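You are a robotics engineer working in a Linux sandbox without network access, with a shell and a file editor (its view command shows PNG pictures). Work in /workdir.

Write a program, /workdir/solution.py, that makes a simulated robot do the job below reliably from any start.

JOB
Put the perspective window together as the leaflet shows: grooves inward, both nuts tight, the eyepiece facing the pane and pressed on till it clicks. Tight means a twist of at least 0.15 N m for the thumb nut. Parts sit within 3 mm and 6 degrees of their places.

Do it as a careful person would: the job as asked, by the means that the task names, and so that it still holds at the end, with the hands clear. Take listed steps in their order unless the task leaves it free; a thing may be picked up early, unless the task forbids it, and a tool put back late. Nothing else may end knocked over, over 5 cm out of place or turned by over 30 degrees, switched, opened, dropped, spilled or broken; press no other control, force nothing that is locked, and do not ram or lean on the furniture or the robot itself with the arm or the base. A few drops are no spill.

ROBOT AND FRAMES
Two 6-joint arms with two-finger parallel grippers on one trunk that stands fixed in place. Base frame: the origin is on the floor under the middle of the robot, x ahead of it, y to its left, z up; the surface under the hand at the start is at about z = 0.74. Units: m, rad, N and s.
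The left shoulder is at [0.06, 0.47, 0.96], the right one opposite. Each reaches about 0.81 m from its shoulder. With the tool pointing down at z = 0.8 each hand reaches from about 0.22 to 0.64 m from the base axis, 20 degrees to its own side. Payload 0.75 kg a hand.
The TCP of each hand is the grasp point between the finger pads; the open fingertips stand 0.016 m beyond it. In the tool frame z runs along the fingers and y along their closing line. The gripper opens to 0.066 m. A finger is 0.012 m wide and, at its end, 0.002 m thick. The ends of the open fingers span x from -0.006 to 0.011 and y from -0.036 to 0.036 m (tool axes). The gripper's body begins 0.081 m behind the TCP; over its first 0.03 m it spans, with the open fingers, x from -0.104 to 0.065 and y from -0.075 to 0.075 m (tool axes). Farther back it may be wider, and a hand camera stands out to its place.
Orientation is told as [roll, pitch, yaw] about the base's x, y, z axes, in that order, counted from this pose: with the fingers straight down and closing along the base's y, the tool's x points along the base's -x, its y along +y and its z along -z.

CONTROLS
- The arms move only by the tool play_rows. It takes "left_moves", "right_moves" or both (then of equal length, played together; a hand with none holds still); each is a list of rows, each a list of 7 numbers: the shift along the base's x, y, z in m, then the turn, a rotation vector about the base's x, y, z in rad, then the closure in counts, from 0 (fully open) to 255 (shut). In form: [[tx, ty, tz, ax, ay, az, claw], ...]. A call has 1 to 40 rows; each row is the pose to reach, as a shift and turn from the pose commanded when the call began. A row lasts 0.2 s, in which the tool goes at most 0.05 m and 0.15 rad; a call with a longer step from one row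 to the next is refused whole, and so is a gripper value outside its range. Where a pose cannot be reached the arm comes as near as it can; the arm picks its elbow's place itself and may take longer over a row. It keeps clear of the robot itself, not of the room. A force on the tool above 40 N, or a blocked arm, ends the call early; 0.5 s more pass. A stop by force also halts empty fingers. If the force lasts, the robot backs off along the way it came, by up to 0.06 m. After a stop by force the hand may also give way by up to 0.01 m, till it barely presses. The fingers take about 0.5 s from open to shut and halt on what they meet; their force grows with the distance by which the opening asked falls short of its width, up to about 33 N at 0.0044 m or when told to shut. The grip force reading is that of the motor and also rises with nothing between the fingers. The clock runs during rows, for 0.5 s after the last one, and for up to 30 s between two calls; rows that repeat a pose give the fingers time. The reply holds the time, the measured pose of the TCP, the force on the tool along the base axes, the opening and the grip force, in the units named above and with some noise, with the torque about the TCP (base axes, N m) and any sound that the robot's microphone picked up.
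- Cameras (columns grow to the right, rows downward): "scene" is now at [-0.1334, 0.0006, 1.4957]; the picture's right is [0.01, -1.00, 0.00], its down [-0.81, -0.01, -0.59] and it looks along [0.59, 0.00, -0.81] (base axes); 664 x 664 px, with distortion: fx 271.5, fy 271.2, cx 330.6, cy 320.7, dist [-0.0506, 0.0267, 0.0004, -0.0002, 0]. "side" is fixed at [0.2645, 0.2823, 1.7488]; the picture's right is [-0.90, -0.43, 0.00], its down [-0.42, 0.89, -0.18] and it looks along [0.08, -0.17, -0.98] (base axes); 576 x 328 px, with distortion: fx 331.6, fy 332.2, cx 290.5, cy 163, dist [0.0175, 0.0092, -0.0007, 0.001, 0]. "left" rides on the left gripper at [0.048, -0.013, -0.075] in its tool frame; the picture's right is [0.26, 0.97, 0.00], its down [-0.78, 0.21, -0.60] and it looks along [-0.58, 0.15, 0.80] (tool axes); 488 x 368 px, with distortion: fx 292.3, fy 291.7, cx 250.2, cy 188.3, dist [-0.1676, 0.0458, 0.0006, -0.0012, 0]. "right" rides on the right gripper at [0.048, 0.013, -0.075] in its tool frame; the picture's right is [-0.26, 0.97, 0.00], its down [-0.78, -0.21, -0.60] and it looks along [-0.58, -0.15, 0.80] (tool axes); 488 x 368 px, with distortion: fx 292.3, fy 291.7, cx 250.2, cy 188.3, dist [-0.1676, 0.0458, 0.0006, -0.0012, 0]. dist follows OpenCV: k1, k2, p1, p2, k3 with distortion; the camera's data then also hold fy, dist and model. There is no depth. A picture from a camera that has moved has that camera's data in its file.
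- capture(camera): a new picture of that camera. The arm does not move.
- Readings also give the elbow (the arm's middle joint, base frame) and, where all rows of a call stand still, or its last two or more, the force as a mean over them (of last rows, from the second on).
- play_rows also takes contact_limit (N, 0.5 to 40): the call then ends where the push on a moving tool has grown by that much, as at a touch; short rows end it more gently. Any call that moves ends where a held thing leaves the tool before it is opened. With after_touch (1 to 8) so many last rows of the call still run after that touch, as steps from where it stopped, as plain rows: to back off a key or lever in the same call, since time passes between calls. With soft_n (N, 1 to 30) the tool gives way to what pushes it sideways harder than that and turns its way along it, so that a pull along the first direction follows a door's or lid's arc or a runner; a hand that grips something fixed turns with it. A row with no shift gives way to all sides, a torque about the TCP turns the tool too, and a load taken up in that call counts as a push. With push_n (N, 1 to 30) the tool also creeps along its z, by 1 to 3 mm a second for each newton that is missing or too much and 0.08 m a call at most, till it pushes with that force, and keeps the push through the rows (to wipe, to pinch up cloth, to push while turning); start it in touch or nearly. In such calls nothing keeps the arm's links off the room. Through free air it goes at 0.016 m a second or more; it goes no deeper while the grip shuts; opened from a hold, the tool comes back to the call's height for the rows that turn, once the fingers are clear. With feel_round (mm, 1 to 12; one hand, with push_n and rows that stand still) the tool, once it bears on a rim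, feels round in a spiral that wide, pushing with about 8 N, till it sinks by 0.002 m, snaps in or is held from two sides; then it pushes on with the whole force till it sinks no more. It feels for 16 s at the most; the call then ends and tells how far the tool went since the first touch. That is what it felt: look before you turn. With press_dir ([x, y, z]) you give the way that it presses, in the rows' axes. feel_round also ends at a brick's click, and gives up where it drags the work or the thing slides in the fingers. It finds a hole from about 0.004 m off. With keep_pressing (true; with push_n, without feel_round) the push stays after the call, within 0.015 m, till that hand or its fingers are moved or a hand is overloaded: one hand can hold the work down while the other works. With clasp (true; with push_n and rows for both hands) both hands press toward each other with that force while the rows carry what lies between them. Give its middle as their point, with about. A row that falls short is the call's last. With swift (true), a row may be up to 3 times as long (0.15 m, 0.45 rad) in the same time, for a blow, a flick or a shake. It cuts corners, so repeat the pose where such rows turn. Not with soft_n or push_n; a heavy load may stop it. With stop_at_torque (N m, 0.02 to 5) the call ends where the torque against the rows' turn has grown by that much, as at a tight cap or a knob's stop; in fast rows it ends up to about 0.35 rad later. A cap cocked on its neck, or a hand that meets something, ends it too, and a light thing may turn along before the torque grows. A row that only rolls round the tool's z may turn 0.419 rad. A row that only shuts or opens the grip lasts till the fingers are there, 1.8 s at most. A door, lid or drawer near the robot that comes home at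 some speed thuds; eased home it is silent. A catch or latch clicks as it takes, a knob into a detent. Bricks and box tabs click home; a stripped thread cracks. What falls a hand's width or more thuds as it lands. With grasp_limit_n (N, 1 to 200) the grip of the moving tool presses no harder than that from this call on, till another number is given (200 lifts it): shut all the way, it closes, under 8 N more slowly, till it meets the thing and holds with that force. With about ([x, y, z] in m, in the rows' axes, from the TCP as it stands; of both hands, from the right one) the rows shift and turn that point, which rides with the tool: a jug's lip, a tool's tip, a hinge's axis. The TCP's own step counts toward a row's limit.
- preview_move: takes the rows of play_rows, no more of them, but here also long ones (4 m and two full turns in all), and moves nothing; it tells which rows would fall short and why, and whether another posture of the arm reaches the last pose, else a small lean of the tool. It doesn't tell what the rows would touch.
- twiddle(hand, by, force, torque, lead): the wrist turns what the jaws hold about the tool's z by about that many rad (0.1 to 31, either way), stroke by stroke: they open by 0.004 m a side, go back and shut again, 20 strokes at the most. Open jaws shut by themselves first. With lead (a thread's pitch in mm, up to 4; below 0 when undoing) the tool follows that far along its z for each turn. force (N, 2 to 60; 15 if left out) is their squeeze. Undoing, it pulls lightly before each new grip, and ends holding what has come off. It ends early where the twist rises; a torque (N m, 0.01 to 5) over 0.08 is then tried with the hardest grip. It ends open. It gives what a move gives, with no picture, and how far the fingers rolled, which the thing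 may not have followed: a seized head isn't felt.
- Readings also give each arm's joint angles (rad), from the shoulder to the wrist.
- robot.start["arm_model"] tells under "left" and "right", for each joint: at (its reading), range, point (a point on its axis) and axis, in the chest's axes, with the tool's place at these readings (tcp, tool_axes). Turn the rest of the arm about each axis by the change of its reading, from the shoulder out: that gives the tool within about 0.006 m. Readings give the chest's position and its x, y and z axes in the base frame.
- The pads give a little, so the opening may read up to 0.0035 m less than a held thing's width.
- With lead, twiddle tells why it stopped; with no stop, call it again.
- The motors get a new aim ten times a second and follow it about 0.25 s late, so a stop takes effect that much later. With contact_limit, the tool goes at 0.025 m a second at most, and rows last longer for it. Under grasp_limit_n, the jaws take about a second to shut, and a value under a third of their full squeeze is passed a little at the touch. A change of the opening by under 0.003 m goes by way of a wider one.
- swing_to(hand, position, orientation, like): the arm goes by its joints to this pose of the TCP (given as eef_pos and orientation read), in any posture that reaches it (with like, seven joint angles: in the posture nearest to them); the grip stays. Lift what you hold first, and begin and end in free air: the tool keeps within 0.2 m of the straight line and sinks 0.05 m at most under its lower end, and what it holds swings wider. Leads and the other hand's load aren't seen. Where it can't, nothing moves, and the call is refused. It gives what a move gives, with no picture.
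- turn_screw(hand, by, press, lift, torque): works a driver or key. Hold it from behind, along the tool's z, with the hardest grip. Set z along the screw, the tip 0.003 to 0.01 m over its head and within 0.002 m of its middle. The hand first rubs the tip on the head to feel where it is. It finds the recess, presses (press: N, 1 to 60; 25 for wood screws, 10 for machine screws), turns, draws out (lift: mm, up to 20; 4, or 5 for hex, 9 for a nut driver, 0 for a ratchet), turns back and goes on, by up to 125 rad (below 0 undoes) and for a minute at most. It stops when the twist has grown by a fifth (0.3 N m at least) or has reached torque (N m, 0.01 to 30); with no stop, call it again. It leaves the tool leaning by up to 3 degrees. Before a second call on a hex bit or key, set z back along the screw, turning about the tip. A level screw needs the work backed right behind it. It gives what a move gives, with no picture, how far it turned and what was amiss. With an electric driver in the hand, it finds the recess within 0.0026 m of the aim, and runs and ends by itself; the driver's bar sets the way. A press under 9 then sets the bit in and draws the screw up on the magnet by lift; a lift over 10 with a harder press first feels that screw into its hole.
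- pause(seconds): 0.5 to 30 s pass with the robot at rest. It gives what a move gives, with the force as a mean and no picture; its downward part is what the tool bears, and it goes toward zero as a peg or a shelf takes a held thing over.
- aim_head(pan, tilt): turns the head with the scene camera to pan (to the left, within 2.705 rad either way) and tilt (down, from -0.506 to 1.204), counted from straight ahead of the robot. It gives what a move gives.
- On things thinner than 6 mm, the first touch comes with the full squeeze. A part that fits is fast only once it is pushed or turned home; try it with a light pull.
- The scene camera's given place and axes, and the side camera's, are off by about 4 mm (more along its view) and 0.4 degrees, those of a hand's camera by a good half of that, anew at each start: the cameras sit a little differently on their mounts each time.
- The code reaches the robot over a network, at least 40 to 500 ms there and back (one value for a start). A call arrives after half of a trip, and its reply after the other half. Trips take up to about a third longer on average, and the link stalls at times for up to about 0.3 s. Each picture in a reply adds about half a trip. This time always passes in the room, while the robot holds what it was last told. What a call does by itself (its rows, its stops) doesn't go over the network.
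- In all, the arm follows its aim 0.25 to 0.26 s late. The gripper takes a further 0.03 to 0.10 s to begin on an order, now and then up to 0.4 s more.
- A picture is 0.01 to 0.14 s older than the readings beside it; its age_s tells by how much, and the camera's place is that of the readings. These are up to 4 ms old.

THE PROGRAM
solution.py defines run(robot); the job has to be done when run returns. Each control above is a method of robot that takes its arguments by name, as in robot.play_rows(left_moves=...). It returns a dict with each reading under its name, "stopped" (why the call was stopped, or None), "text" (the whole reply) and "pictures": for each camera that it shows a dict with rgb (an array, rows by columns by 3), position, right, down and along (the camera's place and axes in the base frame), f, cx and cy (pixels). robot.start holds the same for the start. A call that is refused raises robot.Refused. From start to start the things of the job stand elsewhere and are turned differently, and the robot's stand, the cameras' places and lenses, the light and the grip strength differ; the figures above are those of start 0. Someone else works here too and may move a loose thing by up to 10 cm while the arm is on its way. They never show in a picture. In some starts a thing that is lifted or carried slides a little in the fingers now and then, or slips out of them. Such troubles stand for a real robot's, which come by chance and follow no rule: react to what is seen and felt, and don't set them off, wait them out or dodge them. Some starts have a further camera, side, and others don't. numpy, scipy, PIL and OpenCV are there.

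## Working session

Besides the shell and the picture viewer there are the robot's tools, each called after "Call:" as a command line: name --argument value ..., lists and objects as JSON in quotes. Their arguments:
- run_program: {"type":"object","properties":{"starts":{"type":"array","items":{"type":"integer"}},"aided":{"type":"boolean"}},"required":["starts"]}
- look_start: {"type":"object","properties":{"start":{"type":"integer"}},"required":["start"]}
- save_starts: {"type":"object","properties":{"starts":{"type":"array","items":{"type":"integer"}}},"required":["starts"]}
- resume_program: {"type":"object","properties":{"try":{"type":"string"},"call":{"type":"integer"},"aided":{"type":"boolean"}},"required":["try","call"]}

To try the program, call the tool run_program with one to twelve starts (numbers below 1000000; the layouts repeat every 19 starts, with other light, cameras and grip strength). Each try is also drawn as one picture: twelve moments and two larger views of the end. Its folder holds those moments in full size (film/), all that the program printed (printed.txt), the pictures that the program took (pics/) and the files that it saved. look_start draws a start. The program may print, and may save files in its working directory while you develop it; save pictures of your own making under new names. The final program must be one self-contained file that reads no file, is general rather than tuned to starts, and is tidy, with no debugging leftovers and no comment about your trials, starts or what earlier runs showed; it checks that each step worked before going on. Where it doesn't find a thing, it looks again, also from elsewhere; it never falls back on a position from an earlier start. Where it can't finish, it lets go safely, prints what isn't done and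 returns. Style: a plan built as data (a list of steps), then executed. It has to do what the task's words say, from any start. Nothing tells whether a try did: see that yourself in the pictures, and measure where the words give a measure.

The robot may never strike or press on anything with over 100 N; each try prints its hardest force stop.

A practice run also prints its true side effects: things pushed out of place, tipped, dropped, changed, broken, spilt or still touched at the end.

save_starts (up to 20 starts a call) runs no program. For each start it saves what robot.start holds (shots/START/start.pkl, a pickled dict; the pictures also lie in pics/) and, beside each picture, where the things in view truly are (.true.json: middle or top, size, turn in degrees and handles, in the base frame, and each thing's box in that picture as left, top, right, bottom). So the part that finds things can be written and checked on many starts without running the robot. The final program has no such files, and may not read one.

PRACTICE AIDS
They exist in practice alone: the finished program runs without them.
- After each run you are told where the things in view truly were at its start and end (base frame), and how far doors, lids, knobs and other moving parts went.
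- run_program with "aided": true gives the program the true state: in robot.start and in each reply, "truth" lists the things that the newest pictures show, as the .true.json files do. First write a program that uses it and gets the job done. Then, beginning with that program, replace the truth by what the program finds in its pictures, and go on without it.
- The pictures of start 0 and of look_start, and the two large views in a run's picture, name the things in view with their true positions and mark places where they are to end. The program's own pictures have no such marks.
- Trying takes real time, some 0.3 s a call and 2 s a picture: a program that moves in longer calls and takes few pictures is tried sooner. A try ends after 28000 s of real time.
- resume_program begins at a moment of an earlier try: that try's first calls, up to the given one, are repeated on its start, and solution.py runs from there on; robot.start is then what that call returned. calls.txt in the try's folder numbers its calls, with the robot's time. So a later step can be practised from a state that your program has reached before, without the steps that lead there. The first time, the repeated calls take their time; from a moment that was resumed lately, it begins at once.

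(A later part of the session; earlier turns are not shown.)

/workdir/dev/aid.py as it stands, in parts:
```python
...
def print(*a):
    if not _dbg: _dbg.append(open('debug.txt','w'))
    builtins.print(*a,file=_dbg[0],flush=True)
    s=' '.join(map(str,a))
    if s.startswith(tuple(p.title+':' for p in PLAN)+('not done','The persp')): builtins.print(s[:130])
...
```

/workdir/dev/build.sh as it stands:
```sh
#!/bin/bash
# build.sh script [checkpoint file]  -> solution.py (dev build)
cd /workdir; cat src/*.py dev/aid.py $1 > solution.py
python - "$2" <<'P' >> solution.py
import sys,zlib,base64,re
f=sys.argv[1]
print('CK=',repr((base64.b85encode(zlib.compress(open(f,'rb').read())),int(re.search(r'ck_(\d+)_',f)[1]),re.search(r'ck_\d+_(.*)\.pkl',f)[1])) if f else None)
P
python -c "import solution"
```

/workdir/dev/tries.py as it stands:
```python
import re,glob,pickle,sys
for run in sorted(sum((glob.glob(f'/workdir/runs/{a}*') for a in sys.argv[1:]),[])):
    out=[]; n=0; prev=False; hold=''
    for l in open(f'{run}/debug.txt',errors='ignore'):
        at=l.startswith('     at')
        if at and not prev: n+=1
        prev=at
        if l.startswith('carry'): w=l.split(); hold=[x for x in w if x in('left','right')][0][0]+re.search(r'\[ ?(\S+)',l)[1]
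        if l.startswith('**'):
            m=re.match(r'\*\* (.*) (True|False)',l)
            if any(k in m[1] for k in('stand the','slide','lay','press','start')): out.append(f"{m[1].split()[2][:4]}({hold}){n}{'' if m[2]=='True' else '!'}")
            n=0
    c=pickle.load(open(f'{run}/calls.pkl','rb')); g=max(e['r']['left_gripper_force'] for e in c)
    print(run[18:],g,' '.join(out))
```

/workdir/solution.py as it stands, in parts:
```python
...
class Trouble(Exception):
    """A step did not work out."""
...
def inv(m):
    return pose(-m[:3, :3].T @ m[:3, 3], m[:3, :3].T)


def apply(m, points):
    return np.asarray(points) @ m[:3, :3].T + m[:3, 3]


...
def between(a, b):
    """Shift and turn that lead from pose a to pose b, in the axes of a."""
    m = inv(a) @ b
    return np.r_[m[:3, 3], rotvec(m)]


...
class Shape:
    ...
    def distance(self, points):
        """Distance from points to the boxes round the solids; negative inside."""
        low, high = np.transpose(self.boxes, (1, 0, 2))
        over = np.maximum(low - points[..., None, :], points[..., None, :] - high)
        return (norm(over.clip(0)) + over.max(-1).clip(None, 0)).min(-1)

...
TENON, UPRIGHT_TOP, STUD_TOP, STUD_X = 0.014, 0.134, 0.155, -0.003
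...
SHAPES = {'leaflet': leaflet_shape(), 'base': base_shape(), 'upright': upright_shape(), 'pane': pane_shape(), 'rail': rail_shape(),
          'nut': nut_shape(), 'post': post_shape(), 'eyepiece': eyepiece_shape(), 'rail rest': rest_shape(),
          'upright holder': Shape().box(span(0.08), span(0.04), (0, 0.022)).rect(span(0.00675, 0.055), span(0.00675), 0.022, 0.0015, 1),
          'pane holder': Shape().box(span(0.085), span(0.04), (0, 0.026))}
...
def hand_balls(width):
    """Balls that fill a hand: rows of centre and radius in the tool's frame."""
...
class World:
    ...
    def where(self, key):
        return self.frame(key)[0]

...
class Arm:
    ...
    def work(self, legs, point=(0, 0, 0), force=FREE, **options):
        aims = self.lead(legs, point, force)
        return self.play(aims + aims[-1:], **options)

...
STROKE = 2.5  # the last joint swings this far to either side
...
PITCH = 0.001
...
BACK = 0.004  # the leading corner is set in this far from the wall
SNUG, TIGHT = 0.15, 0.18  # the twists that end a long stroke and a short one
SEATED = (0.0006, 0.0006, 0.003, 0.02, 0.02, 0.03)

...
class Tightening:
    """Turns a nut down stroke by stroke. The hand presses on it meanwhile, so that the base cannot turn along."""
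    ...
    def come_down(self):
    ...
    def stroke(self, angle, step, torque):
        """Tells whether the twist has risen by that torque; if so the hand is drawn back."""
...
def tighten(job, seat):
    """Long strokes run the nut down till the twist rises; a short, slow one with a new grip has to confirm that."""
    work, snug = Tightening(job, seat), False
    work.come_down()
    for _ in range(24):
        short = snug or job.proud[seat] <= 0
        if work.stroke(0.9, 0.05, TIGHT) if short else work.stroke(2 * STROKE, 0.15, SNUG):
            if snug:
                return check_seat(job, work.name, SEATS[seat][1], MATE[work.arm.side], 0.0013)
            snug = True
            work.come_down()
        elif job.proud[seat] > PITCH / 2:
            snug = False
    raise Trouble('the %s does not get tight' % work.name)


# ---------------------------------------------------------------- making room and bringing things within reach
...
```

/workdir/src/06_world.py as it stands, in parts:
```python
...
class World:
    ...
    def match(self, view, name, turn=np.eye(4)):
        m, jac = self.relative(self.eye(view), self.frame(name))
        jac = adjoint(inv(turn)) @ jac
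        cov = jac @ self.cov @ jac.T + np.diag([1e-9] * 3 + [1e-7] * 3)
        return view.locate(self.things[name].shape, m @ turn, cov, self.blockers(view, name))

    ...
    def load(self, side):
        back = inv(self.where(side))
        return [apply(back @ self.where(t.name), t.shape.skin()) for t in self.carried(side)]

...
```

```bash
cd /workdir && python - <<'E'
from dev.ed import *
sub('11',"""SNUG, TIGHT = 0.15, 0.18  # the twists that end a long stroke and a short one
""","""SNUG = 0.15  # the twist that ends a long stroke
FIRM, TIGHT = 0.28, 0.18  # a short one ends at the first, or at no less than the second where the fingers slip
""")
sub('11',"""    work, snug = Tightening(job, seat), False
    work.come_down()
    for _ in range(24):
        short = snug or job.proud[seat] <= 0
        if work.stroke(0.9, 0.05, TIGHT) if short else work.stroke(2 * STROKE, 0.15, SNUG):
""","""    work, snug, slips = Tightening(job, seat), False, job.setbacks
    work.come_down()
    for _ in range(24):
        short = snug or job.proud[seat] <= 0
        if work.stroke(0.75, 0.05, max(FIRM - 0.04 * slips, TIGHT)) if short else work.stroke(2 * STROKE, 0.15, SNUG):
""")
sub('11',"""            snug = False
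    raise Trouble('the %s does not get tight' % work.name)""","""            snug = False
        elif snug or job.proud[seat] < -PITCH / 4:
            slips += 1
    raise Trouble('the %s does not get tight' % work.name)""")
E
dev/build.sh dev/full.py
```

```text
(no output)
```

Call:
run_program --starts '[172,175,176,177,182,186,189,171,184,174,185,187]' --aided true

```text
start 172: the program ran to its end; ended at 1398 s after 564 calls; force stops 0; side effects: none; picture: runs/044_start172/film.png
truly, at the start (base frame, m): window base middle [0.484, -0.031, 0.751], turned 68.0 degrees; grooved upright middle [0.513, 0.292, 0.825], turned 174.0 degrees; grooved upright middle [0.507, 0.238, 0.825], turned 174.0 degrees; grid pane middle [0.429, -0.33, 0.805], turned -101.0 degrees; top rail middle [0.29, -0.38, 0.759], turned -74.0 degrees; sight post middle [0.542, 0.358, 0.769], turned 42.0 degrees; thumb nut middle [0.281, -0.034, 0.747], turned 148.0 degrees; thumb nut middle [0.33, 0.323, 0.747], turned 114.0 degrees; eyepiece middle [0.324, 0.14, 0.76], turned -144.0 degrees; pane holder middle [0.429, -0.33, 0.753], turned -101.0 degrees; upright holder middle [0.507, 0.238, 0.751], turned -96.0 degrees; rail rest middle [0.29, -0.38, 0.747], turned -74.0 degrees
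truly, at the end (base frame, m): window base middle [0.332, -0.013, 0.751], turned 89.0 degrees; grooved upright middle [0.285, 0.064, 0.825], turned -94.0 degrees; grooved upright middle [0.283, -0.089, 0.825], turned 87.0 degrees; grid pane middle [0.284, -0.013, 0.821], turned -90.0 degrees; top rail middle [0.283, -0.013, 0.887], turned -90.0 degrees; sight post middle [0.384, -0.013, 0.777], turned -1.0 degrees; thumb nut middle [0.283, -0.092, 0.899], turned 130.0 degrees; thumb nut middle [0.285, 0.067, 0.899], turned 13.0 degrees; eyepiece middle [0.384, -0.013, 0.816], turned 89.0 degrees; rail rest middle [0.29, -0.38, 0.747], turned -74.0 degrees; pane holder middle [0.428, -0.33, 0.753], turned -101.0 degrees; upright holder middle [0.506, 0.238, 0.751], turned -96.0 degrees
The perspective window is done 12 t 1397.7

start 175: the program ran to its end; ended at 1262 s after 529 calls; force stops 0; side effects: none; picture: runs/044_start175/film.png
truly, at the start (base frame, m): window base middle [0.521, -0.043, 0.751], turned 123.0 degrees; grooved upright middle [0.482, 0.25, 0.825], turned -179.0 degrees; grooved upright middle [0.483, 0.195, 0.825], turned -179.0 degrees; grid pane middle [0.553, -0.363, 0.805], turned -110.0 degrees; top rail middle [0.42, -0.324, 0.759], turned -89.0 degrees; sight post middle [0.362, 0.016, 0.769], turned 120.0 degrees; thumb nut middle [0.403, 0.32, 0.747], turned 72.0 degrees; thumb nut middle [0.345, 0.069, 0.747], turned 84.0 degrees; eyepiece middle [0.314, -0.136, 0.76], turned -67.0 degrees; upright holder middle [0.483, 0.195, 0.751], turned -89.0 degrees; rail rest middle [0.42, -0.324, 0.747], turned -89.0 degrees; pane holder middle [0.553, -0.363, 0.753], turned -110.0 degrees
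truly, at the end (base frame, m): window base middle [0.41, -0.023, 0.751], turned 79.0 degrees; grooved upright middle [0.378, 0.061, 0.825], turned -104.0 degrees; grooved upright middle [0.349, -0.088, 0.825], turned 77.0 degrees; grid pane middle [0.363, -0.014, 0.821], turned -101.0 degrees; top rail middle [0.363, -0.013, 0.887], turned -101.0 degrees; sight post middle [0.462, -0.033, 0.777], turned 79.0 degrees; thumb nut middle [0.379, 0.064, 0.899], turned -22.0 degrees; thumb nut middle [0.348, -0.091, 0.899], turned -34.0 degrees; eyepiece middle [0.462, -0.033, 0.816], turned 79.0 degrees; rail rest middle [0.42, -0.324, 0.747], turned -89.0 degrees; pane holder middle [0.552, -0.363, 0.753], turned -110.0 degrees; upright holder middle [0.481, 0.196, 0.751], turned -87.0 degrees
start the second nut: the nut 1 is not where it was
The perspective window is done 12 t 1262.0

start 176: the program ran to its end; ended at 1496 s after 559 calls; force stops 0; side effects: none; picture: runs/044_start176/film.png
truly, at the start (base frame, m): window base middle [0.459, 0.129, 0.751], turned -16.0 degrees; grooved upright middle [0.317, 0.447, 0.825], turned -177.0 degrees; grooved upright middle [0.32, 0.392, 0.825], turned -177.0 degrees; grid pane middle [0.538, -0.213, 0.805], turned -121.0 degrees; top rail middle [0.33, -0.199, 0.759], turned -111.0 degrees; sight post middle [0.505, 0.445, 0.769], turned -124.0 degrees; thumb nut middle [0.498, 0.54, 0.747], turned -36.0 degrees; thumb nut middle [0.29, 0.143, 0.747], turned 176.0 degrees; eyepiece middle [0.422, -0.111, 0.76], turned 82.0 degrees; upright holder middle [0.32, 0.392, 0.751], turned -87.0 degrees; rail rest middle [0.33, -0.199, 0.747], turned -111.0 degrees; pane holder middle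 [0.538, -0.213, 0.753], turned -121.0 degrees; leaflet middle [0.775, 0.14, 0.873], turned -92.0 degrees
truly, at the end (base frame, m): window base middle [0.382, 0.043, 0.751], turned 35.0 degrees; grooved upright middle [0.292, 0.039, 0.825], turned 32.0 degrees; grooved upright middle [0.416, 0.126, 0.825], turned -148.0 degrees; grid pane middle [0.355, 0.082, 0.821], turned -145.0 degrees; top rail middle [0.353, 0.082, 0.887], turned 35.0 degrees; sight post middle [0.411, 0.0, 0.777], turned -145.0 degrees; thumb nut middle [0.289, 0.037, 0.899], turned -114.0 degrees; thumb nut middle [0.419, 0.127, 0.899], turned 164.0 degrees; eyepiece middle [0.411, 0.0, 0.816], turned 35.0 degrees; upright holder middle [0.32, 0.392, 0.751], turned -86.0 degrees; rail rest middle [0.33, -0.199, 0.747], turned -111.0 degrees; pane holder middle [0.537, -0.213, 0.753], turned -121.0 degrees
The perspective window is done 12 t 1495.4

start 177: the program ran to its end; ended at 1258 s after 473 calls; force stops 0; side effects: none; picture: runs/044_start177/film.png
truly, at the start (base frame, m): window base middle [0.4, -0.013, 0.751], turned 96.0 degrees; grooved upright middle [0.426, 0.348, 0.825], turned -173.0 degrees; grooved upright middle [0.432, 0.293, 0.825], turned -173.0 degrees; grid pane middle [0.447, -0.311, 0.805], turned -101.0 degrees; top rail middle [0.304, -0.343, 0.759], turned -113.0 degrees; sight post middle [0.627, 0.153, 0.769], turned -174.0 degrees; thumb nut middle [0.495, 0.161, 0.747], turned 35.0 degrees; thumb nut middle [0.27, 0.072, 0.747], turned 73.0 degrees; eyepiece middle [0.549, -0.05, 0.76], turned 53.0 degrees; pane holder middle [0.447, -0.311, 0.753], turned -101.0 degrees; rail rest middle [0.304, -0.343, 0.747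], turned -113.0 degrees; upright holder middle [0.432, 0.293, 0.751], turned -83.0 degrees; leaflet middle [0.732, -0.103, 0.873], turned -99.0 degrees
truly, at the end (base frame, m): window base middle [0.402, -0.005, 0.751], turned 96.0 degrees; grooved upright middle [0.346, 0.065, 0.825], turned -87.0 degrees; grooved upright middle [0.362, -0.086, 0.825], turned 94.0 degrees; grid pane middle [0.354, -0.011, 0.821], turned -84.0 degrees; top rail middle [0.354, -0.01, 0.887], turned -84.0 degrees; sight post middle [0.453, 0.0, 0.777], turned 96.0 degrees; thumb nut middle [0.362, -0.089, 0.899], turned 12.0 degrees; thumb nut middle [0.346, 0.068, 0.899], turned 28.0 degrees; eyepiece middle [0.453, 0.0, 0.816], turned 96.0 degrees; rail rest middle [0.304, -0.343, 0.747], turned -113.0 degrees; upright holder middle [0.431, 0.293, 0.751], turned -83.0 degrees; pane holder middle [0.446, -0.311, 0.753], turned -102.0 degrees
The perspective window is done 12 t 1257.6

start 182: the program ran to its end; ended at 1410 s after 565 calls; force stops 0; side effects: none; picture: runs/044_start182/film.png
truly, at the start (base frame, m): window base middle [0.446, -0.016, 0.751], turned -179.0 degrees; grooved upright middle [0.358, 0.271, 0.825], turned -167.0 degrees; grooved upright middle [0.37, 0.217, 0.825], turned -167.0 degrees; grid pane middle [0.43, -0.39, 0.805], turned -110.0 degrees; top rail middle [0.318, -0.346, 0.759], turned -97.0 degrees; sight post middle [0.627, 0.277, 0.769], turned -163.0 degrees; thumb nut middle [0.47, 0.321, 0.747], turned 121.0 degrees; thumb nut middle [0.51, 0.141, 0.747], turned -28.0 degrees; eyepiece middle [0.507, -0.146, 0.76], turned 90.0 degrees; upright holder middle [0.37, 0.217, 0.751], turned -77.0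 degrees; rail rest middle [0.318, -0.346, 0.747], turned -97.0 degrees; pane holder middle [0.43, -0.39, 0.753], turned -110.0 degrees; leaflet middle [0.724, -0.1, 0.873], turned -102.0 degrees
truly, at the end (base frame, m): window base middle [0.347, 0.002, 0.751], turned -178.0 degrees; grooved upright middle [0.273, -0.048, 0.825], turned -1.0 degrees; grooved upright middle [0.424, -0.043, 0.825], turned 179.0 degrees; grid pane middle [0.349, -0.046, 0.821], turned 2.0 degrees; top rail middle [0.348, -0.046, 0.887], turned -178.0 degrees; sight post middle [0.345, 0.054, 0.777], turned -178.0 degrees; thumb nut middle [0.27, -0.048, 0.899], turned -72.0 degrees; thumb nut middle [0.427, -0.043, 0.899], turned -99.0 degrees; eyepiece middle [0.345, 0.054, 0.816], turned 1.0 degrees; rail rest middle [0.318, -0.346, 0.747], turned -97.0 degrees; pane holder middle [0.43, -0.39, 0.753], turned -110.0 degrees; upright holder middle [0.369, 0.219, 0.751], turned -78.0 degrees
tighten the second nut: the base is not recognised from above
The perspective window is done 12 t 1409.2

start 186: the program ran to its end; ended at 1328 s after 570 calls; force stops 0; side effects: none; picture: runs/044_start186/film.png
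truly, at the start (base frame, m): window base middle [0.485, -0.069, 0.751], turned 36.0 degrees; grooved upright middle [0.417, 0.356, 0.825], turned 171.0 degrees; grooved upright middle [0.409, 0.301, 0.825], turned 171.0 degrees; grid pane middle [0.471, -0.338, 0.805], turned -56.0 degrees; top rail middle [0.344, -0.302, 0.759], turned -89.0 degrees; sight post middle [0.293, 0.262, 0.769], turned -50.0 degrees; thumb nut middle [0.511, 0.464, 0.747], turned 104.0 degrees; thumb nut middle [0.326, 0.114, 0.747], turned -117.0 degrees; eyepiece middle [0.292, -0.116, 0.76], turned 173.0 degrees; upright holder middle [0.409, 0.301, 0.751], turned -99.0 degrees; rail rest middle [0.344, -0.302, 0.747], turned -89.0 degrees
truly, at the end (base frame, m): window base middle [0.424, -0.018, 0.751], turned 42.0 degrees; grooved upright middle [0.335, -0.033, 0.825], turned 40.0 degrees; grooved upright middle [0.449, 0.068, 0.825], turned -141.0 degrees; grid pane middle [0.391, 0.017, 0.821], turned 42.0 degrees; top rail middle [0.391, 0.018, 0.887], turned 42.0 degrees; sight post middle [0.458, -0.057, 0.777], turned -139.0 degrees; thumb nut middle [0.451, 0.07, 0.899], turned 48.0 degrees; thumb nut middle [0.333, -0.035, 0.899], turned -152.0 degrees; eyepiece middle [0.458, -0.057, 0.816], turned -139.0 degrees; rail rest middle [0.344, -0.302, 0.747], turned -89.0 degrees; upright holder middle [0.408, 0.301, 0.751], turned -99.0 degrees; pane holder middle [0.47, -0.339, 0.753], turned -56.0 degrees
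The perspective window is done 12 t 1327.8

start 189: the program ran to its end; ended at 1406 s after 565 calls; force stops 0; side effects: none; picture: runs/044_start189/film.png
truly, at the start (base frame, m): window base middle [0.523, -0.036, 0.751], turned 79.0 degrees; grooved upright middle [0.452, 0.348, 0.825], turned 167.0 degrees; grooved upright middle [0.44, 0.294, 0.825], turned 167.0 degrees; grid pane middle [0.492, -0.369, 0.805], turned -102.0 degrees; top rail middle [0.369, -0.387, 0.759], turned -96.0 degrees; sight post middle [0.288, 0.319, 0.769], turned -42.0 degrees; thumb nut middle [0.351, 0.195, 0.747], turned 149.0 degrees; thumb nut middle [0.283, 0.05, 0.747], turned -22.0 degrees; eyepiece middle [0.367, -0.058, 0.76], turned 69.0 degrees; upright holder middle [0.44, 0.294, 0.751], turned -103.0 degrees; pane holder middle [0.492, -0.369, 0.753], turned -102.0 degrees; rail rest middle [0.369, -0.387, 0.747], turned -96.0 degrees
truly, at the end (base frame, m): window base middle [0.383, -0.04, 0.751], turned 56.0 degrees; grooved upright middle [0.301, -0.077, 0.825], turned 54.0 degrees; grooved upright middle [0.386, 0.05, 0.825], turned -127.0 degrees; grid pane middle [0.343, -0.014, 0.821], turned -124.0 degrees; top rail middle [0.343, -0.014, 0.887], turned -124.0 degrees; sight post middle [0.426, -0.069, 0.777], turned -124.0 degrees; thumb nut middle [0.388, 0.052, 0.899], turned 68.0 degrees; thumb nut middle [0.299, -0.079, 0.899], turned -85.0 degrees; eyepiece middle [0.426, -0.069, 0.816], turned 56.0 degrees; rail rest middle [0.369, -0.387, 0.747], turned -96.0 degrees; upright holder middle [0.438, 0.295, 0.751], turned -103.0 degrees; pane holder middle [0.49, -0.369, 0.753], turned -102.0 degrees
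The perspective window is done 12 t 1405.2

start 171: the program ran to its end; ended at 1980 s after 769 calls; force stops 0; side effects: none; picture: runs/044_start171/film.png
truly, at the start (base frame, m): window base middle [0.512, 0.025, 0.751], turned 81.0 degrees; grooved upright middle [0.352, 0.388, 0.825], turned -166.0 degrees; grooved upright middle [0.365, 0.334, 0.825], turned -166.0 degrees; grid pane middle [0.422, -0.218, 0.805], turned -86.0 degrees; top rail middle [0.308, -0.163, 0.759], turned -106.0 degrees; sight post middle [0.377, 0.026, 0.769], turned 35.0 degrees; thumb nut middle [0.3, 0.059, 0.747], turned -164.0 degrees; thumb nut middle [0.539, 0.322, 0.747], turned -161.0 degrees; eyepiece middle [0.508, -0.125, 0.76], turned 60.0 degrees; pane holder middle [0.422, -0.218, 0.753], turned -86.0 degrees; rail rest middle [0.308, -0.163, 0.747], turned -106.0 degrees; upright holder middle [0.365, 0.334, 0.751], turned -76.0 degrees
truly, at the end (base frame, m): window base middle [0.356, 0.085, 0.751], turned 93.0 degrees; grooved upright middle [0.312, 0.007, 0.825], turned 90.0 degrees; grooved upright middle [0.305, 0.159, 0.825], turned -90.0 degrees; grid pane middle [0.308, 0.082, 0.821], turned 93.0 degrees; top rail middle [0.307, 0.082, 0.887], turned 93.0 degrees; sight post middle [0.408, 0.087, 0.777], turned 93.0 degrees; thumb nut middle [0.312, 0.004, 0.899], turned 112.0 degrees; thumb nut middle [0.305, 0.162, 0.899], turned 117.0 degrees; eyepiece middle [0.408, 0.087, 0.816], turned 93.0 degrees; upright holder middle [0.364, 0.335, 0.751], turned -75.0 degrees; pane holder middle [0.42, -0.218, 0.753], turned -86.0 degrees; rail rest middle [0.308, -0.163, 0.747], turned -106.0 degrees
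slide the pane down the grooves: the pane does not go home
slide the pane down the grooves: the pane does not go home
The perspective window is done 12 t 1978.8

start 184: the program ran to its end; ended at 1527 s after 591 calls; force stops 0; side effects: none; picture: runs/044_start184/film.png
truly, at the start (base frame, m): window base middle [0.515, -0.078, 0.751], turned -90.0 degrees; grooved upright middle [0.552, 0.35, 0.825], turned -170.0 degrees; grooved upright middle [0.561, 0.296, 0.825], turned -170.0 degrees; grid pane middle [0.5, -0.296, 0.805], turned -85.0 degrees; top rail middle [0.332, -0.262, 0.759], turned -97.0 degrees; sight post middle [0.381, 0.149, 0.769], turned -14.0 degrees; thumb nut middle [0.441, 0.173, 0.747], turned -57.0 degrees; thumb nut middle [0.52, 0.146, 0.747], turned -81.0 degrees; eyepiece middle [0.31, 0.202, 0.76], turned 23.0 degrees; rail rest middle [0.332, -0.262, 0.747], turned -97.0 degrees; pane holder middle [0.5, -0.296, 0.753], turned -85.0 degrees
truly, at the end (base frame, m): window base middle [0.353, 0.001, 0.751], turned -94.0 degrees; grooved upright middle [0.396, -0.077, 0.826], turned 83.0 degrees; grooved upright middle [0.406, 0.074, 0.826], turned -97.0 degrees; grid pane middle [0.401, -0.002, 0.822], turned 86.0 degrees; top rail middle [0.401, -0.003, 0.887], turned 86.0 degrees; sight post middle [0.301, 0.005, 0.777], turned 86.0 degrees; thumb nut middle [0.406, 0.076, 0.899], turned -100.0 degrees; thumb nut middle [0.395, -0.08, 0.899], turned -97.0 degrees; eyepiece middle [0.301, 0.005, 0.816], turned -94.0 degrees; rail rest middle [0.332, -0.262, 0.747], turned -97.0 degrees; pane holder middle [0.499, -0.296, 0.753], turned -85.0 degrees; upright holder middle [0.56, 0.296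, 0.751], turned -80.0 degrees
stand the post in the base: the eyepiece is not where it was
The perspective window is done 12 t 1526.3

start 174: the program ran to its end; ended at 1510 s after 626 calls; force stops 0; side effects: none; picture: runs/044_start174/film.png
truly, at the start (base frame, m): window base middle [0.444, 0.099, 0.751], turned -83.0 degrees; grooved upright middle [0.505, 0.446, 0.825], turned 176.0 degrees; grooved upright middle [0.501, 0.391, 0.825], turned 176.0 degrees; grid pane middle [0.614, -0.251, 0.805], turned -94.0 degrees; top rail middle [0.487, -0.264, 0.759], turned -119.0 degrees; sight post middle [0.655, 0.352, 0.769], turned 84.0 degrees; thumb nut middle [0.529, 0.506, 0.747], turned 53.0 degrees; thumb nut middle [0.591, 0.153, 0.747], turned -68.0 degrees; eyepiece middle [0.436, -0.131, 0.76], turned -25.0 degrees; rail rest middle [0.487, -0.264, 0.747], turned -119.0 degrees; pane holder middle [0.614, -0.251, 0.753], turned -94.0 degrees
truly, at the end (base frame, m): window base middle [0.423, 0.066, 0.751], turned 89.0 degrees; grooved upright middle [0.374, -0.009, 0.825], turned 87.0 degrees; grooved upright middle [0.377, 0.143, 0.825], turned -94.0 degrees; grid pane middle [0.375, 0.066, 0.821], turned -91.0 degrees; top rail middle [0.374, 0.067, 0.887], turned -91.0 degrees; sight post middle [0.476, 0.065, 0.777], turned 89.0 degrees; thumb nut middle [0.374, -0.012, 0.899], turned -84.0 degrees; thumb nut middle [0.377, 0.146, 0.899], turned -79.0 degrees; eyepiece middle [0.476, 0.065, 0.816], turned 89.0 degrees; upright holder middle [0.499, 0.391, 0.751], turned -93.0 degrees; rail rest middle [0.487, -0.264, 0.747], turned -119.0 degrees
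The perspective window is done 12 t 1509.8

start 185: the program ran to its end; ended at 1413 s after 606 calls; force stops 0; side effects: none; picture: runs/044_start185/film.png
truly, at the start (base frame, m): window base middle [0.466, -0.087, 0.751], turned 68.0 degrees; grooved upright middle [0.512, 0.353, 0.825], turned -155.0 degrees; grooved upright middle [0.535, 0.303, 0.825], turned -155.0 degrees; grid pane middle [0.463, -0.387, 0.805], turned -98.0 degrees; top rail middle [0.343, -0.384, 0.759], turned -63.0 degrees; sight post middle [0.46, 0.143, 0.769], turned -1.0 degrees; thumb nut middle [0.354, 0.133, 0.747], turned 145.0 degrees; thumb nut middle [0.502, 0.161, 0.747], turned -121.0 degrees; eyepiece middle [0.269, -0.096, 0.76], turned -126.0 degrees; rail rest middle [0.343, -0.384, 0.747], turned -63.0 degrees; pane holder middle [0.463, -0.387, 0.753], turned -98.0 degrees; upright holder middle [0.535, 0.303, 0.751], turned -65.0 degrees
truly, at the end (base frame, m): window base middle [0.34, -0.014, 0.751], turned 88.0 degrees; grooved upright middle [0.294, 0.064, 0.825], turned -95.0 degrees; grooved upright middle [0.289, -0.088, 0.825], turned 86.0 degrees; grid pane middle [0.292, -0.013, 0.821], turned -92.0 degrees; top rail middle [0.291, -0.011, 0.887], turned 88.0 degrees; sight post middle [0.391, -0.016, 0.777], turned -2.0 degrees; thumb nut middle [0.289, -0.091, 0.899], turned 128.0 degrees; thumb nut middle [0.295, 0.067, 0.899], turned 171.0 degrees; eyepiece middle [0.391, -0.016, 0.816], turned -92.0 degrees; rail rest middle [0.343, -0.384, 0.747], turned -63.0 degrees; pane holder middle [0.462, -0.387, 0.753], turned -98.0 degrees; upright holder middle [0.533, 0.303, 0.751], turned -65.0 degrees
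tighten the first nut: the nut 1 does not sit in its place
The perspective window is done 12 t 1413.0

start 187: the program ran to its end; ended at 1283 s after 513 calls; force stops 0; side effects: none; picture: runs/044_start187/film.png
truly, at the start (base frame, m): window base middle [0.466, 0.118, 0.751], turned -97.0 degrees; grooved upright middle [0.388, 0.39, 0.825], turned -154.0 degrees; grooved upright middle [0.413, 0.341, 0.825], turned -154.0 degrees; grid pane middle [0.47, -0.225, 0.805], turned -93.0 degrees; top rail middle [0.338, -0.262, 0.759], turned -103.0 degrees; sight post middle [0.294, 0.014, 0.769], turned 97.0 degrees; thumb nut middle [0.225, -0.078, 0.747], turned 64.0 degrees; thumb nut middle [0.256, 0.108, 0.747], turned -130.0 degrees; eyepiece middle [0.338, 0.002, 0.76], turned -149.0 degrees; rail rest middle [0.338, -0.262, 0.747], turned -103.0 degrees; pane holder middle [0.47, -0.225, 0.753], turned -93.0 degrees; upright holder middle [0.413, 0.341, 0.751], turned -64.0 degrees
truly, at the end (base frame, m): window base middle [0.378, 0.029, 0.751], turned -103.0 degrees; grooved upright middle [0.407, -0.056, 0.825], turned 74.0 degrees; grooved upright middle [0.441, 0.092, 0.825], turned -105.0 degrees; grid pane middle [0.425, 0.018, 0.821], turned 77.0 degrees; top rail middle [0.425, 0.018, 0.887], turned 77.0 degrees; sight post middle [0.327, 0.04, 0.777], turned -13.0 degrees; thumb nut middle [0.406, -0.059, 0.899], turned -58.0 degrees; thumb nut middle [0.442, 0.095, 0.899], turned -125.0 degrees; eyepiece middle [0.327, 0.04, 0.816], turned -103.0 degrees; upright holder middle [0.412, 0.341, 0.751], turned -63.0 degrees; rail rest middle [0.338, -0.262, 0.747], turned -103.0 degrees; pane holder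 middle [0.469, -0.225, 0.753], turned -93.0 degrees
The perspective window is done 12 t 1282.5
```

```bash
cd /workdir; cp -r src bak/src_044; cat > dev/nuts.py <<'E'
import sys,re,glob
for d in sorted(glob.glob(f'runs/{sys.argv[1]}_start*')):
    out=[];st=None;cur=[]
    for l in open(d+'/debug.txt'):
        if l.startswith('     stroke') and not l.startswith('     stroke 0.15'):
            f=l.split(']')[1].split(); cur.append(f"{float(l.split()[1]):.2f}:{f[0]}{'S' if 'True' in l else ''}")
        m=re.match(r'\*\* (start|tighten) the (\w+) nut (True|False) base \[.*?\] (-?\d+) .* nut \[(.*)\] (-?\d+) real',l)
        if m and m[1]=='start' and m[3]=='True': st=int(m[6]); b=int(m[4]); cur=[]
        if m and m[1]=='tighten' and m[3]=='True': out.append(f"{(int(m[6])-st+180)%360-180} (base {int(m[4])-b}) {' '.join(cur)}")
    print(d[-3:],' | '.join(out))
E
python dev/nuts.py 044; python dev/tries.py 044
```

```text
171 -31 (base 0) 0.28:0.68S | -31 (base 0) 0.28:0.74 0.24:0.74 0.20:0.74 0.18:0.4S
172 -31 (base 0) 0.28:0.36S | -29 (base 0) 0.28:0.74 0.24:0.08S
174 -31 (base 0) 0.28:0.73 0.24:0.07S | -27 (base 0) 0.28:0.6S
175 -26 (base 0) 0.28:0.34S | -28 (base 0) 0.28:0.66S
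176 -30 (base 0) 0.28:0.35S | -27 (base 0) 0.28:0.2S
177 -28 (base 0) 0.28:0.15S | -28 (base 0) 0.28:0.49S
182 -30 (base 0) 0.28:0.68S | -26 (base -1) 0.24:0.74 0.24:0.43S 0.24:0.74 0.20:0.5S
184 -27 (base 0) 0.28:0.28S | -27 (base -1) 0.28:0.69S
185 -34 (base 0) 0.28:0.71S 0.24:0.19S 0.24:0.13S | -27 (base 0) 0.28:0.39S
186 -26 (base 0) 0.28:0.59S | -28 (base 0) 0.28:0.74 0.24:0.49S
187 -26 (base -1) 0.28:0.29S | -29 (base 0) 0.28:0.1S
189 -31 (base 0) 0.28:0.73 0.24:0.63S | -27 (base 0) 0.28:0.5S
start171 27.8 firs(l-0.)2 seco(l0.)2 pane(r0.4)4! pane(r0.4)6! pane(r0.4)4 rail(r-0.3)5 firs(l0.)1 seco(l0.)1 post(l-0.)3 eyep(r-0.4)2
start172 33.9 firs(l-0.4)3 seco(l0.)2 pane(r-0.)4 rail(r-0.1)2 firs(r-0.)1 seco(l-0.)1 post(l-0.3)2 eyep(l-0.1)2
start174 33.9 firs(l-0.1)2 seco(l0.)2 pane(r0.4)4 rail(r0.3)2 firs(l0.1)1 seco(l0.)1 post(l0.1)3 eyep(r0.6)1
start175 26.8 firs(l-0.6)2 seco(l0.)2 pane(r-0.1)4 rail(r0.)2 firs(l0.2)1 seco(l-0.)0! seco(l-0.)1 post(r0.)2 eyep(r0.1)2
start176 31.8 firs(l-0.)2 seco(l0.)2 pane(r-0.4)6 rail(r-0.4)3 firs(l0.)1 seco(l-0.)1 post(l-0.1)2 eyep(r-0.1)2
start177 33.8 firs(l-0.4)2 seco(l0.)2 pane(r-0.1)4 rail(r0.)2 firs(l-0.4)1 seco(l-0.)1 post(l-0.)2 eyep(r-0.4)2
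start182 21.8 firs(l0.)3 seco(l-0.)2 pane(r-0.)4 rail(r-0.1)2 firs(l-0.4)1 seco(l-0.1)1 post(l-0.3)2 eyep(r-0.3)2
start184 32.9 firs(l0.)2 seco(l-0.6)4 pane(r-0.3)4 rail(r0.3)2 firs(l0.)1 seco(l0.2)1 post(l-0.)2! post(l-0.)2 eyep(l-0.)2
start185 33.7 firs(l-0.4)2 seco(l0.)2 pane(r-0.)4 rail(r0.1)5 firs(l-0.1)1 seco(l-0.)1 post(l-0.)2 eyep(r-0.)2
start186 28.6 firs(l-0.)2 seco(l0.)2 pane(r-0.3)4 rail(r-0.3)2 firs(r-0.4)1 seco(l0.)1 post(r0.3)5 eyep(r-0.3)2
start187 33.7 firs(l0.)2 seco(l-0.)2 pane(r-0.4)4 rail(r-0.3)2 firs(l0.1)1 seco(r-0.1)1 post(l-0.)2 eyep(r-0.1)2
start189 33.8 firs(l-0.)2 seco(l0.)2 pane(r-0.1)4 rail(r0.)2 firs(r-0.)1 seco(l0.)1 post(r0.3)2 eyep(r-0.)2
```

```bash
cd /workdir && sed -n '/checkpoint 4/,/checkpoint 5/p' runs/044_start171/debug.txt | cut -c1-150 | head -120
```

```text
== checkpoint 4 call 156 t 442.9
carry pane right 0.32 [ 0.4 -0.  -0.9]
pane:0.70/1 base:0.88/1 [  4.   -0.2 123.6] [ -3.6 -60.2  -3.1] [0.4 0.3 0.3 2.7 2.5 2.6]
     at [  2.8   0.5 115.1] [  0.4 -54.3   3.8] 
     at [ -2.3   0.2 111.9] [  0.5 -47.5   6.7] 
pane:0.69/0 base:0.92/0 [ -0.8   0.4 114.5] [ -2.  -64.9   2.4] [0.4 0.3 0.3 2.6 2.6 2.5]
pane:0.69/0 base:0.90/0 [ -2.1   0.  115.6] [ -1.3 -62.   -2. ] [0.4 0.3 0.3 2.5 2.6 2.5]
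     at [ -2.2  -0.7 101.8] [ -0.  -56.8   2.6] 
pane:0.69/0 base:0.90/0 [ -2.5   0.3 101.7] [  1.1 -55.6   2.5] [0.5 0.4 0.3 3.2 2.9 3.1]
   ends [ -2.8   0.7 110.1  -2.5   0.3 101.3]
     at [-1.7  0.2 99.7] [ 7.4  4.3 -2.9] 
pane:0.70/0 base:0.88/0 [-1.7  1.1 99.9] [ 8.1  3.3 -1.9] [0.5 0.4 0.4 3.3 2.9 3.2]
   ends [-1.7  0.8 99.4 -1.7  1.1 99.9]
     at [ 1.9 -0.3  4.6] [ -3.5 -13.6  -2.5] 
     at [ 2.5 -0.5  4.3] [ -5.9 -17.8   3.2] 
     at [2.3 0.2 4.5] [ -1.7 -15.5  -6.7] 
slide the pane down the grooves: the pane does not go home
** slide the pane down the grooves False base [356.  83.] 90 est [ -2.2  -2.  -14.9] second upright [0. 0. 0.] -1 real 803 cpu 106
== checkpoint 4 call 204 t 566.0
pane:0.71/1 base:0.91/0 [  4.8  -0.  124.7] [ -0.  -65.   -3.1] [0.4 0.3 0.3 2.6 2.5 2.5]
     at [  3.7  -1.2 116.7] [ -1.8 -59.6   2.7] 
     at [ -1.7  -0.4 111.9] [  2.7 -49.6   1.6] 
pane:0.69/0 base:0.91/0 [ -2.    1.2 114. ] [  2.3 -59.3  -1.6] [0.4 0.3 0.3 2.5 2.6 2.5]
     at [ -4.9   0.9 100.3] [  3.1 -48.8   6.4] 
pane:0.71/0 base:0.91/0 [ -5.4   1.9 100.5] [  4.3 -49.3   6.1] [0.5 0.4 0.3 3.1 3.  3.1]
   ends [ -5.6   2.8 108.   -5.4   1.9 100.2]
pane:0.71/0 base:0.91/0 [  4.4   0.6 125. ] [  1.1 -60.1   1.2] [0.5 0.4 0.3 3.2 2.8 3. ]
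     at [  3.7  -1.1 114.3] [ -3.1 -57.4   2.7] 
     at [ -0.4  -1.1 113. ] [ -1.2 -55.4   1.4] 
pane:0.71/0 base:0.91/0 [ -0.4   0.8 118.7] [ -0.6 -70.2   2.8] [0.5 0.4 0.3 2.7 2.7 2.6]
pane:0.70/0 base:0.90/0 [ -1.6   0.6 112.8] [  2.5 -60.8  -2.4] [0.4 0.3 0.3 2.5 2.7 2.5]
     at [ -3.3  -0.5 100.9] [ -0.6 -55.3   0.5] 
pane:0.71/0 base:0.91/0 [ -3.4   0.5 101.1] [  1.6 -55.9   2.4] [0.5 0.4 0.3 3.1 3.  3.1]
   ends [ -3.7   0.8 109.6  -3.4   0.5 100.8]
     at [-3.3  2.6 98.6] [12.6 13.5 -5. ] 
pane:0.71/0 base:0.90/0 [-3.   3.3 98.7] [13.9 12.2 -2.4] [0.5 0.4 0.4 3.2 3.  3.2]
   ends [-3.   3.  96.8 -3.   3.4 98.8]
     at [ 5.1  0.6 10. ] [ -7.1 -28.6   1.1] 
     at [5.9 1.9 8.1] [ -7.1 -31.5  -1. ] 
     at [6.1 2.2 6.7] [ -8.9 -31.5   0.2] 
slide the pane down the grooves: the pane does not go home
** slide the pane down the grooves False base [356.  83.] 90 est [ -2.1  -1.5 -14.9] second upright [-5.  0.  0.] -1 real 1031 cpu 134
== checkpoint 4 call 270 t 723.0
pane:0.59/3 base:0.95/1 [  3.7  -0.4 123.4] [ -3.1 -65.    3. ] [0.5 0.4 0.3 2.7 2.8 2.3]
     at [  2.8  -0.5 114.2] [  3.7 -49.6  -4.2] 
     at [ -1.5  -1.3 111.7] [  1.4 -50.9  -2.7] 
pane:0.60/0 base:0.95/0 [ -3.3   1.1 114.8] [  3.  -57.5   2.2] [0.5 0.3 0.3 2.6 2.9 2.2]
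pane:0.58/0 base:0.95/0 [ -2.1   0.8 114.7] [ -1.  -63.3  -1.2] [0.5 0.3 0.3 2.6 2.9 2.2]
     at [ -2.7  -0.  103.1] [ -2. -59.  -1.] 
pane:0.59/0 base:0.95/0 [ -3.1   0.5 102.6] [ -0.3 -60.4   1.1] [0.5 0.4 0.3 3.  3.2 2.7]
   ends [ -3.4   0.7 111.7  -3.1   0.5 102.2]
     at [ -2.3   1.8 101.5] [ 9.   8.4 -5.5] 
pane:0.61/0 base:0.94/0 [ -1.3   2.4 102.1] [11.1  6.8 -3.1] [0.5 0.4 0.4 3.1 3.1 2.8]
   ends [ -1.3   1.9 101.1  -1.3   2.4 102.1]
     at [ 0.3  1.3 -0.2] [-5.1 -6.3  0.6] 
     at [ 0.3  1.2 -0.3] [-5.1 -6.3  0.6] 
     at [0.2 1.  0.4] [-0.8  0.8  3. ] 
   sits pane:0.54/0 base:0.95/0 [-0.2 -0.   0.8 -2.1 -2.1  0.4] [0.5 0.3 0.7 3.6 5.2 3.4]
** slide the pane down the grooves True base [352.  78.] 90 est [-1.5 -1.6 -5.4] pane [-1.  0.  0.] 0 real 1190 cpu 152
== checkpoint 5 call 320 t 844.9
```

```bash
cd /workdir && python dev/see.py 044_start171 | awk '$2>520 && $2<860' | cut -c1-170; python - <<'E'
import pickle,numpy as np
np.set_printoptions(precision=3,suppress=True,linewidth=200)
c=pickle.load(open('runs/044_start171/calls.pkl','rb'))
for e in c:
    r=e['r']
    if 550<r['t']<570 or 708<r['t']<727 or 820<r['t']<835: print(r['t'],e['c'],r['right_eef_pos'],r['right_orientation'],r['right_force'],r['right_torque'],r['right_width'])
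E
```

```text
50 525.7 right base:0.97/0 upright 1:0.69/1
51 525.7 left base:0.92/0 pane holder:0.95/0 post:0.85/0 rail rest:0.70/0 upright 2:0.80/3 upright 1:0.84/1 rail:0.76/0 pane:0.70/0
52 542.0 right base:0.97/0 upright 1:0.66/0
53 542.0 left base:0.90/0 pane holder:0.94/0 rail rest:0.69/0 post:0.84/0 upright 2:0.76/2 upright 1:0.82/0 rail:0.73/0 pane:0.69/0
54 546.8 right base:0.97/0 upright 1:0.62/1
55 546.8 left base:0.90/0 pane holder:0.94/0 rail rest:0.67/0 post:0.85/0 upright 2:0.77/1 upright 1:0.80/2 rail:0.73/0 pane:0.69/0
56 552.7 right base:0.96/0 upright 1:0.61/1
57 552.7 left base:0.88/0 pane holder:0.95/0 rail rest:0.68/0 post:0.86/0 upright 2:0.76/1 upright 1:0.80/1 rail:0.76/0 pane:0.70/0
58 580.0 scene base:0.94/0 rail rest:0.68/0 upright holder:0.86/0 pane holder:0.89/0 post:0.65/1 eyepiece:0.63/0 nut 1:0.84/0 nut 2:0.81/0 upright 1:0.61/0 upright 2:0.66
59 580.0 left upright holder:0.94/1 nut 1:0.97/0 nut 2:0.97/2 base:0.92/1
60 589.3 left base:0.86/2 rail rest:0.76/2 pane holder:0.92/9 post:0.83/0 eyepiece:0.73/0 upright 1:0.85/2 upright 2:0.82/1 rail:0.73/0
61 599.8 right base:0.97/3 upright 1:0.75/2
62 605.5 left base:0.89/0 rail rest:0.67/0 pane holder:0.84/0 post:0.85/1 upright 2:0.75/0 upright 1:0.80/0 rail:0.77/0 pane:0.75/29
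63 623.4 right base:0.97/0 upright 1:0.68/2
64 623.4 left base:0.91/0 rail rest:0.71/0 pane holder:0.93/0 post:0.83/0 upright 2:0.73/0 upright 1:0.82/0 rail:0.76/0 pane:0.71/0
65 639.9 right base:0.97/0 upright 1:0.64/0
66 639.9 left base:0.91/0 rail rest:0.69/0 pane holder:0.94/0 post:0.86/0 upright 2:0.81/2 upright 1:0.84/0 rail:0.77/0 pane:0.69/0
67 645.2 right base:0.98/0 upright 1:0.77/2
68 645.2 left base:0.91/0 rail rest:0.70/0 pane holder:0.92/0 post:0.87/0 upright 2:0.77/5 upright 1:0.84/2 rail:0.77/0 pane:0.71/0
69 651.5 right base:0.97/0 upright 1:0.72/3
70 659.6 right base:0.97/0 upright 1:0.70/0
71 659.6 left base:0.91/0 rail rest:0.68/0 pane holder:0.90/0 post:0.85/0 upright 2:0.75/4 upright 1:0.80/0 rail:0.76/0 pane:0.71/0
72 680.9 right base:0.97/0 upright 1:0.78/1
73 680.9 left base:0.91/0 rail rest:0.70/0 pane holder:0.95/0 post:0.86/0 upright 2:0.79/0 upright 1:0.81/0 rail:0.75/0 pane:0.71/0
74 697.6 right base:0.97/0 upright 1:0.69/0
75 697.6 left base:0.90/0 rail rest:0.70/0 pane holder:0.94/0 post:0.85/0 upright 2:0.78/0 upright 1:0.80/0 rail:0.75/0 pane:0.70/0
76 703.1 right base:0.98/0 upright 1:0.67/0
77 703.1 left base:0.91/0 rail rest:0.70/0 pane holder:0.94/0 post:0.85/0 upright 2:0.77/1 upright 1:0.82/1 rail:0.76/0 pane:0.71/0
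78 709.3 right base:0.97/0 upright 1:0.72/2
79 709.3 left base:0.90/0 rail rest:0.71/0 pane holder:0.94/0 post:0.86/0 upright 2:0.76/2 upright 1:0.83/4 rail:0.75/0 pane:0.71/0
80 737.0 scene base:0.87/4 rail rest:0.67/0 upright holder:0.86/0 pane holder:0.89/0 post:0.67/0 eyepiece:0.63/0 nut 1:0.83/0 nut 2:0.79/0 upright 1:0.46/8 upright 2:0.48
81 737.0 left upright holder:0.95/0 nut 1:0.96/0 nut 2:0.97/2 base:0.94/2
82 746.1 left base:0.89/2 rail rest:0.66/4 pane holder:0.91/9 post:0.87/0 eyepiece:0.74/0 upright 1:0.59/3 upright 2:0.64/23 rail:0.72/1
83 756.4 right base:0.96/2 upright 1:0.67/0
84 762.7 left base:0.95/1 rail rest:0.81/4 upright 1:0.73/25 upright 2:0.68/9 rail:0.73/1 pane:0.59/4
85 780.2 right base:0.96/0 upright 1:0.57/0
86 780.2 left base:0.95/1 rail rest:0.85/0 upright 1:0.77/26 upright 2:0.64/0 rail:0.70/0 pane:0.60/0
87 800.6 right base:0.97/0 upright 1:0.63/0
88 800.6 left base:0.95/0 rail rest:0.86/0 upright 1:0.64/17 upright 2:0.65/5 rail:0.69/0 pane:0.60/0
89 814.5 right base:0.96/0 upright 1:0.63/0
90 814.5 left base:0.95/0 rail rest:0.84/0 upright 1:0.69/22 upright 2:0.66/1 rail:0.69/0 pane:0.58/0
91 819.1 right base:0.97/0 upright 1:0.72/4
92 819.1 left base:0.95/0 rail rest:0.81/0 upright 1:0.78/2 upright 2:0.67/1 rail:0.68/0 pane:0.59/0
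93 825.2 right base:0.97/0 upright 1:0.78/1
94 825.2 left base:0.94/0 rail rest:0.79/0 upright 1:0.80/3 upright 2:0.65/3 rail:0.67/0 pane:0.61/0
95 844.9 left base:0.95/0 rail rest:0.82/0 upright 1:0.84/1 upright 2:0.61/2 rail:0.66/0 pane:0.54/0
96 857.8 right rail rest:0.73/10 pane holder:0.94/3 eyepiece:0.71/1 rail:0.68/0
552.7 play_rows [0.3068, 0.083, 0.9604] [0.019, 0.421, -1.558] [-6.4, -13.9, -3.5] [0.11, -0.07, 0.05] 0.0032
562.2 play_rows [0.3059, 0.0848, 0.8665] [0.032, 0.438, -1.55] [2.5, 3.4, 11.2] [-0.32, 0.14, -0.01] 0.0032
564.1 play_rows [0.3055, 0.0849, 0.8665] [0.035, 0.442, -1.543] [3.2, 6.1, 11.4] [-0.23, 0.09, -0.07] 0.0032
566.0 play_rows [0.3059, 0.085, 0.8665] [0.03, 0.44, -1.555] [-2.9, -8.3, 11.2] [0.36, 0.06, 0.12] 0.0032
567.7 swing_to [0.3058, 0.0851, 0.8665] [0.031, 0.44, -1.555] [-3.0, -7.2, 10.9] [0.29, 0.06, 0.07] 0.0032
568.9 swing_to [0.306, 0.0851, 0.8666] [0.031, 0.44, -1.553] [2.2, 4.2, 0.2] [-0.29, 0.14, -0.03] 0.0032
709.3 play_rows [0.305, 0.0828, 0.9704] [0.012, 0.356, -1.562] [-6.9, -15.3, -3.2] [0.12, -0.01, 0.07] 0.0032
719.2 play_rows [0.3041, 0.0859, 0.8847] [0.035, 0.397, -1.546] [2.2, 2.3, 12.8] [-0.28, 0.06, -0.01] 0.0032
721.1 play_rows [0.3029, 0.0864, 0.883] [0.035, 0.4, -1.548] [-1.8, -4.3, 10.8] [0.16, -0.09, 0.08] 0.0032
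723.0 play_rows [0.3023, 0.0866, 0.8816] [0.037, 0.4, -1.546] [2.1, 2.3, 12.0] [0.07, -0.01, 0.15] 0.0032
724.7 swing_to [0.3018, 0.0869, 0.8808] [0.035, 0.398, -1.547] [-0.6, 1.3, 12.7] [0.03, -0.02, 0.14] 0.0032
725.8 swing_to [0.3022, 0.087, 0.8806] [0.037, 0.4, -1.546] [-1.4, -4.0, 0.0] [-0.01, -0.17, 0.01] 0.0032
825.2 play_rows [0.3017, 0.0772, 0.9732] [0.014, 0.459, -1.555] [-5.8, -12.9, -3.4] [0.09, -0.05, 0.07] 0.0032
834.4 play_rows [0.2999, 0.0767, 0.8722] [0.033, 0.471, -1.539] [1.6, 2.0, 4.8] [-0.35, -0.01, -0.05] 0.0032
```

```bash
cd /workdir && python dev/see.py 044_start171 3 1.2 57 56 79 80 94 95 && python - <<'E'
import pickle,numpy as np
from solution import *
from builtins import print
from dev.ck import *
np.set_printoptions(precision=4,suppress=True)
import glob
print(sorted(glob.glob('runs/044_start171/ck_*_4.pkl')))
for f in ('ck_204_4','ck_270_4'):
    job=load('runs/044_start171/'+f+'.pkl'); w=job.world
    T=w.where('right'); b=w.where('base')
    print('tool in base',between(b,T), 'pane in tool',between(T,w.where('pane')))
    for n in ('upright 1','upright 2'):
        balls=hand_balls(0.004); d=SHAPES['upright'].distance(apply(inv(w.where(n))@T,balls[:,:3]))-balls[:,3]
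        print(n,d.min(),balls[d.argmin()],'stud top in tool',apply(inv(T)@w.where(n),(STUD_X,0,STUD_TOP)))
E
```

```text
['runs/044_start171/ck_156_4.pkl', 'runs/044_start171/ck_204_4.pkl', 'runs/044_start171/ck_270_4.pkl']
tool in base [-0.0026  0.0479  0.1236  3.0702 -0.0128  0.6596] pane in tool [-0.0349  0.0002  0.0895  3.0748 -0.0031  0.6358]
upright 1 0.05283031743534886 [ 0.009  -0.0035  0.015   0.0015] stud top in tool [ 0.0907 -0.0009 -0.0027]
upright 2 0.020429247652756454 [-0.082  0.012 -0.11   0.028] stud top in tool [-0.0546  0.0004 -0.0681]
tool in base [-0.0006  0.0514  0.1385  3.0769 -0.0006  0.5955] pane in tool [-0.034   0.0004  0.1023  3.0922 -0.0034  0.5481]
upright 1 0.054499950781488844 [ 0.009  -0.0035  0.015   0.0015] stud top in tool [0.0872 0.0034 0.0085]
upright 2 0.03005279137681945 [-0.082  0.012 -0.11   0.028] stud top in tool [-0.066   0.0004 -0.0531]
```

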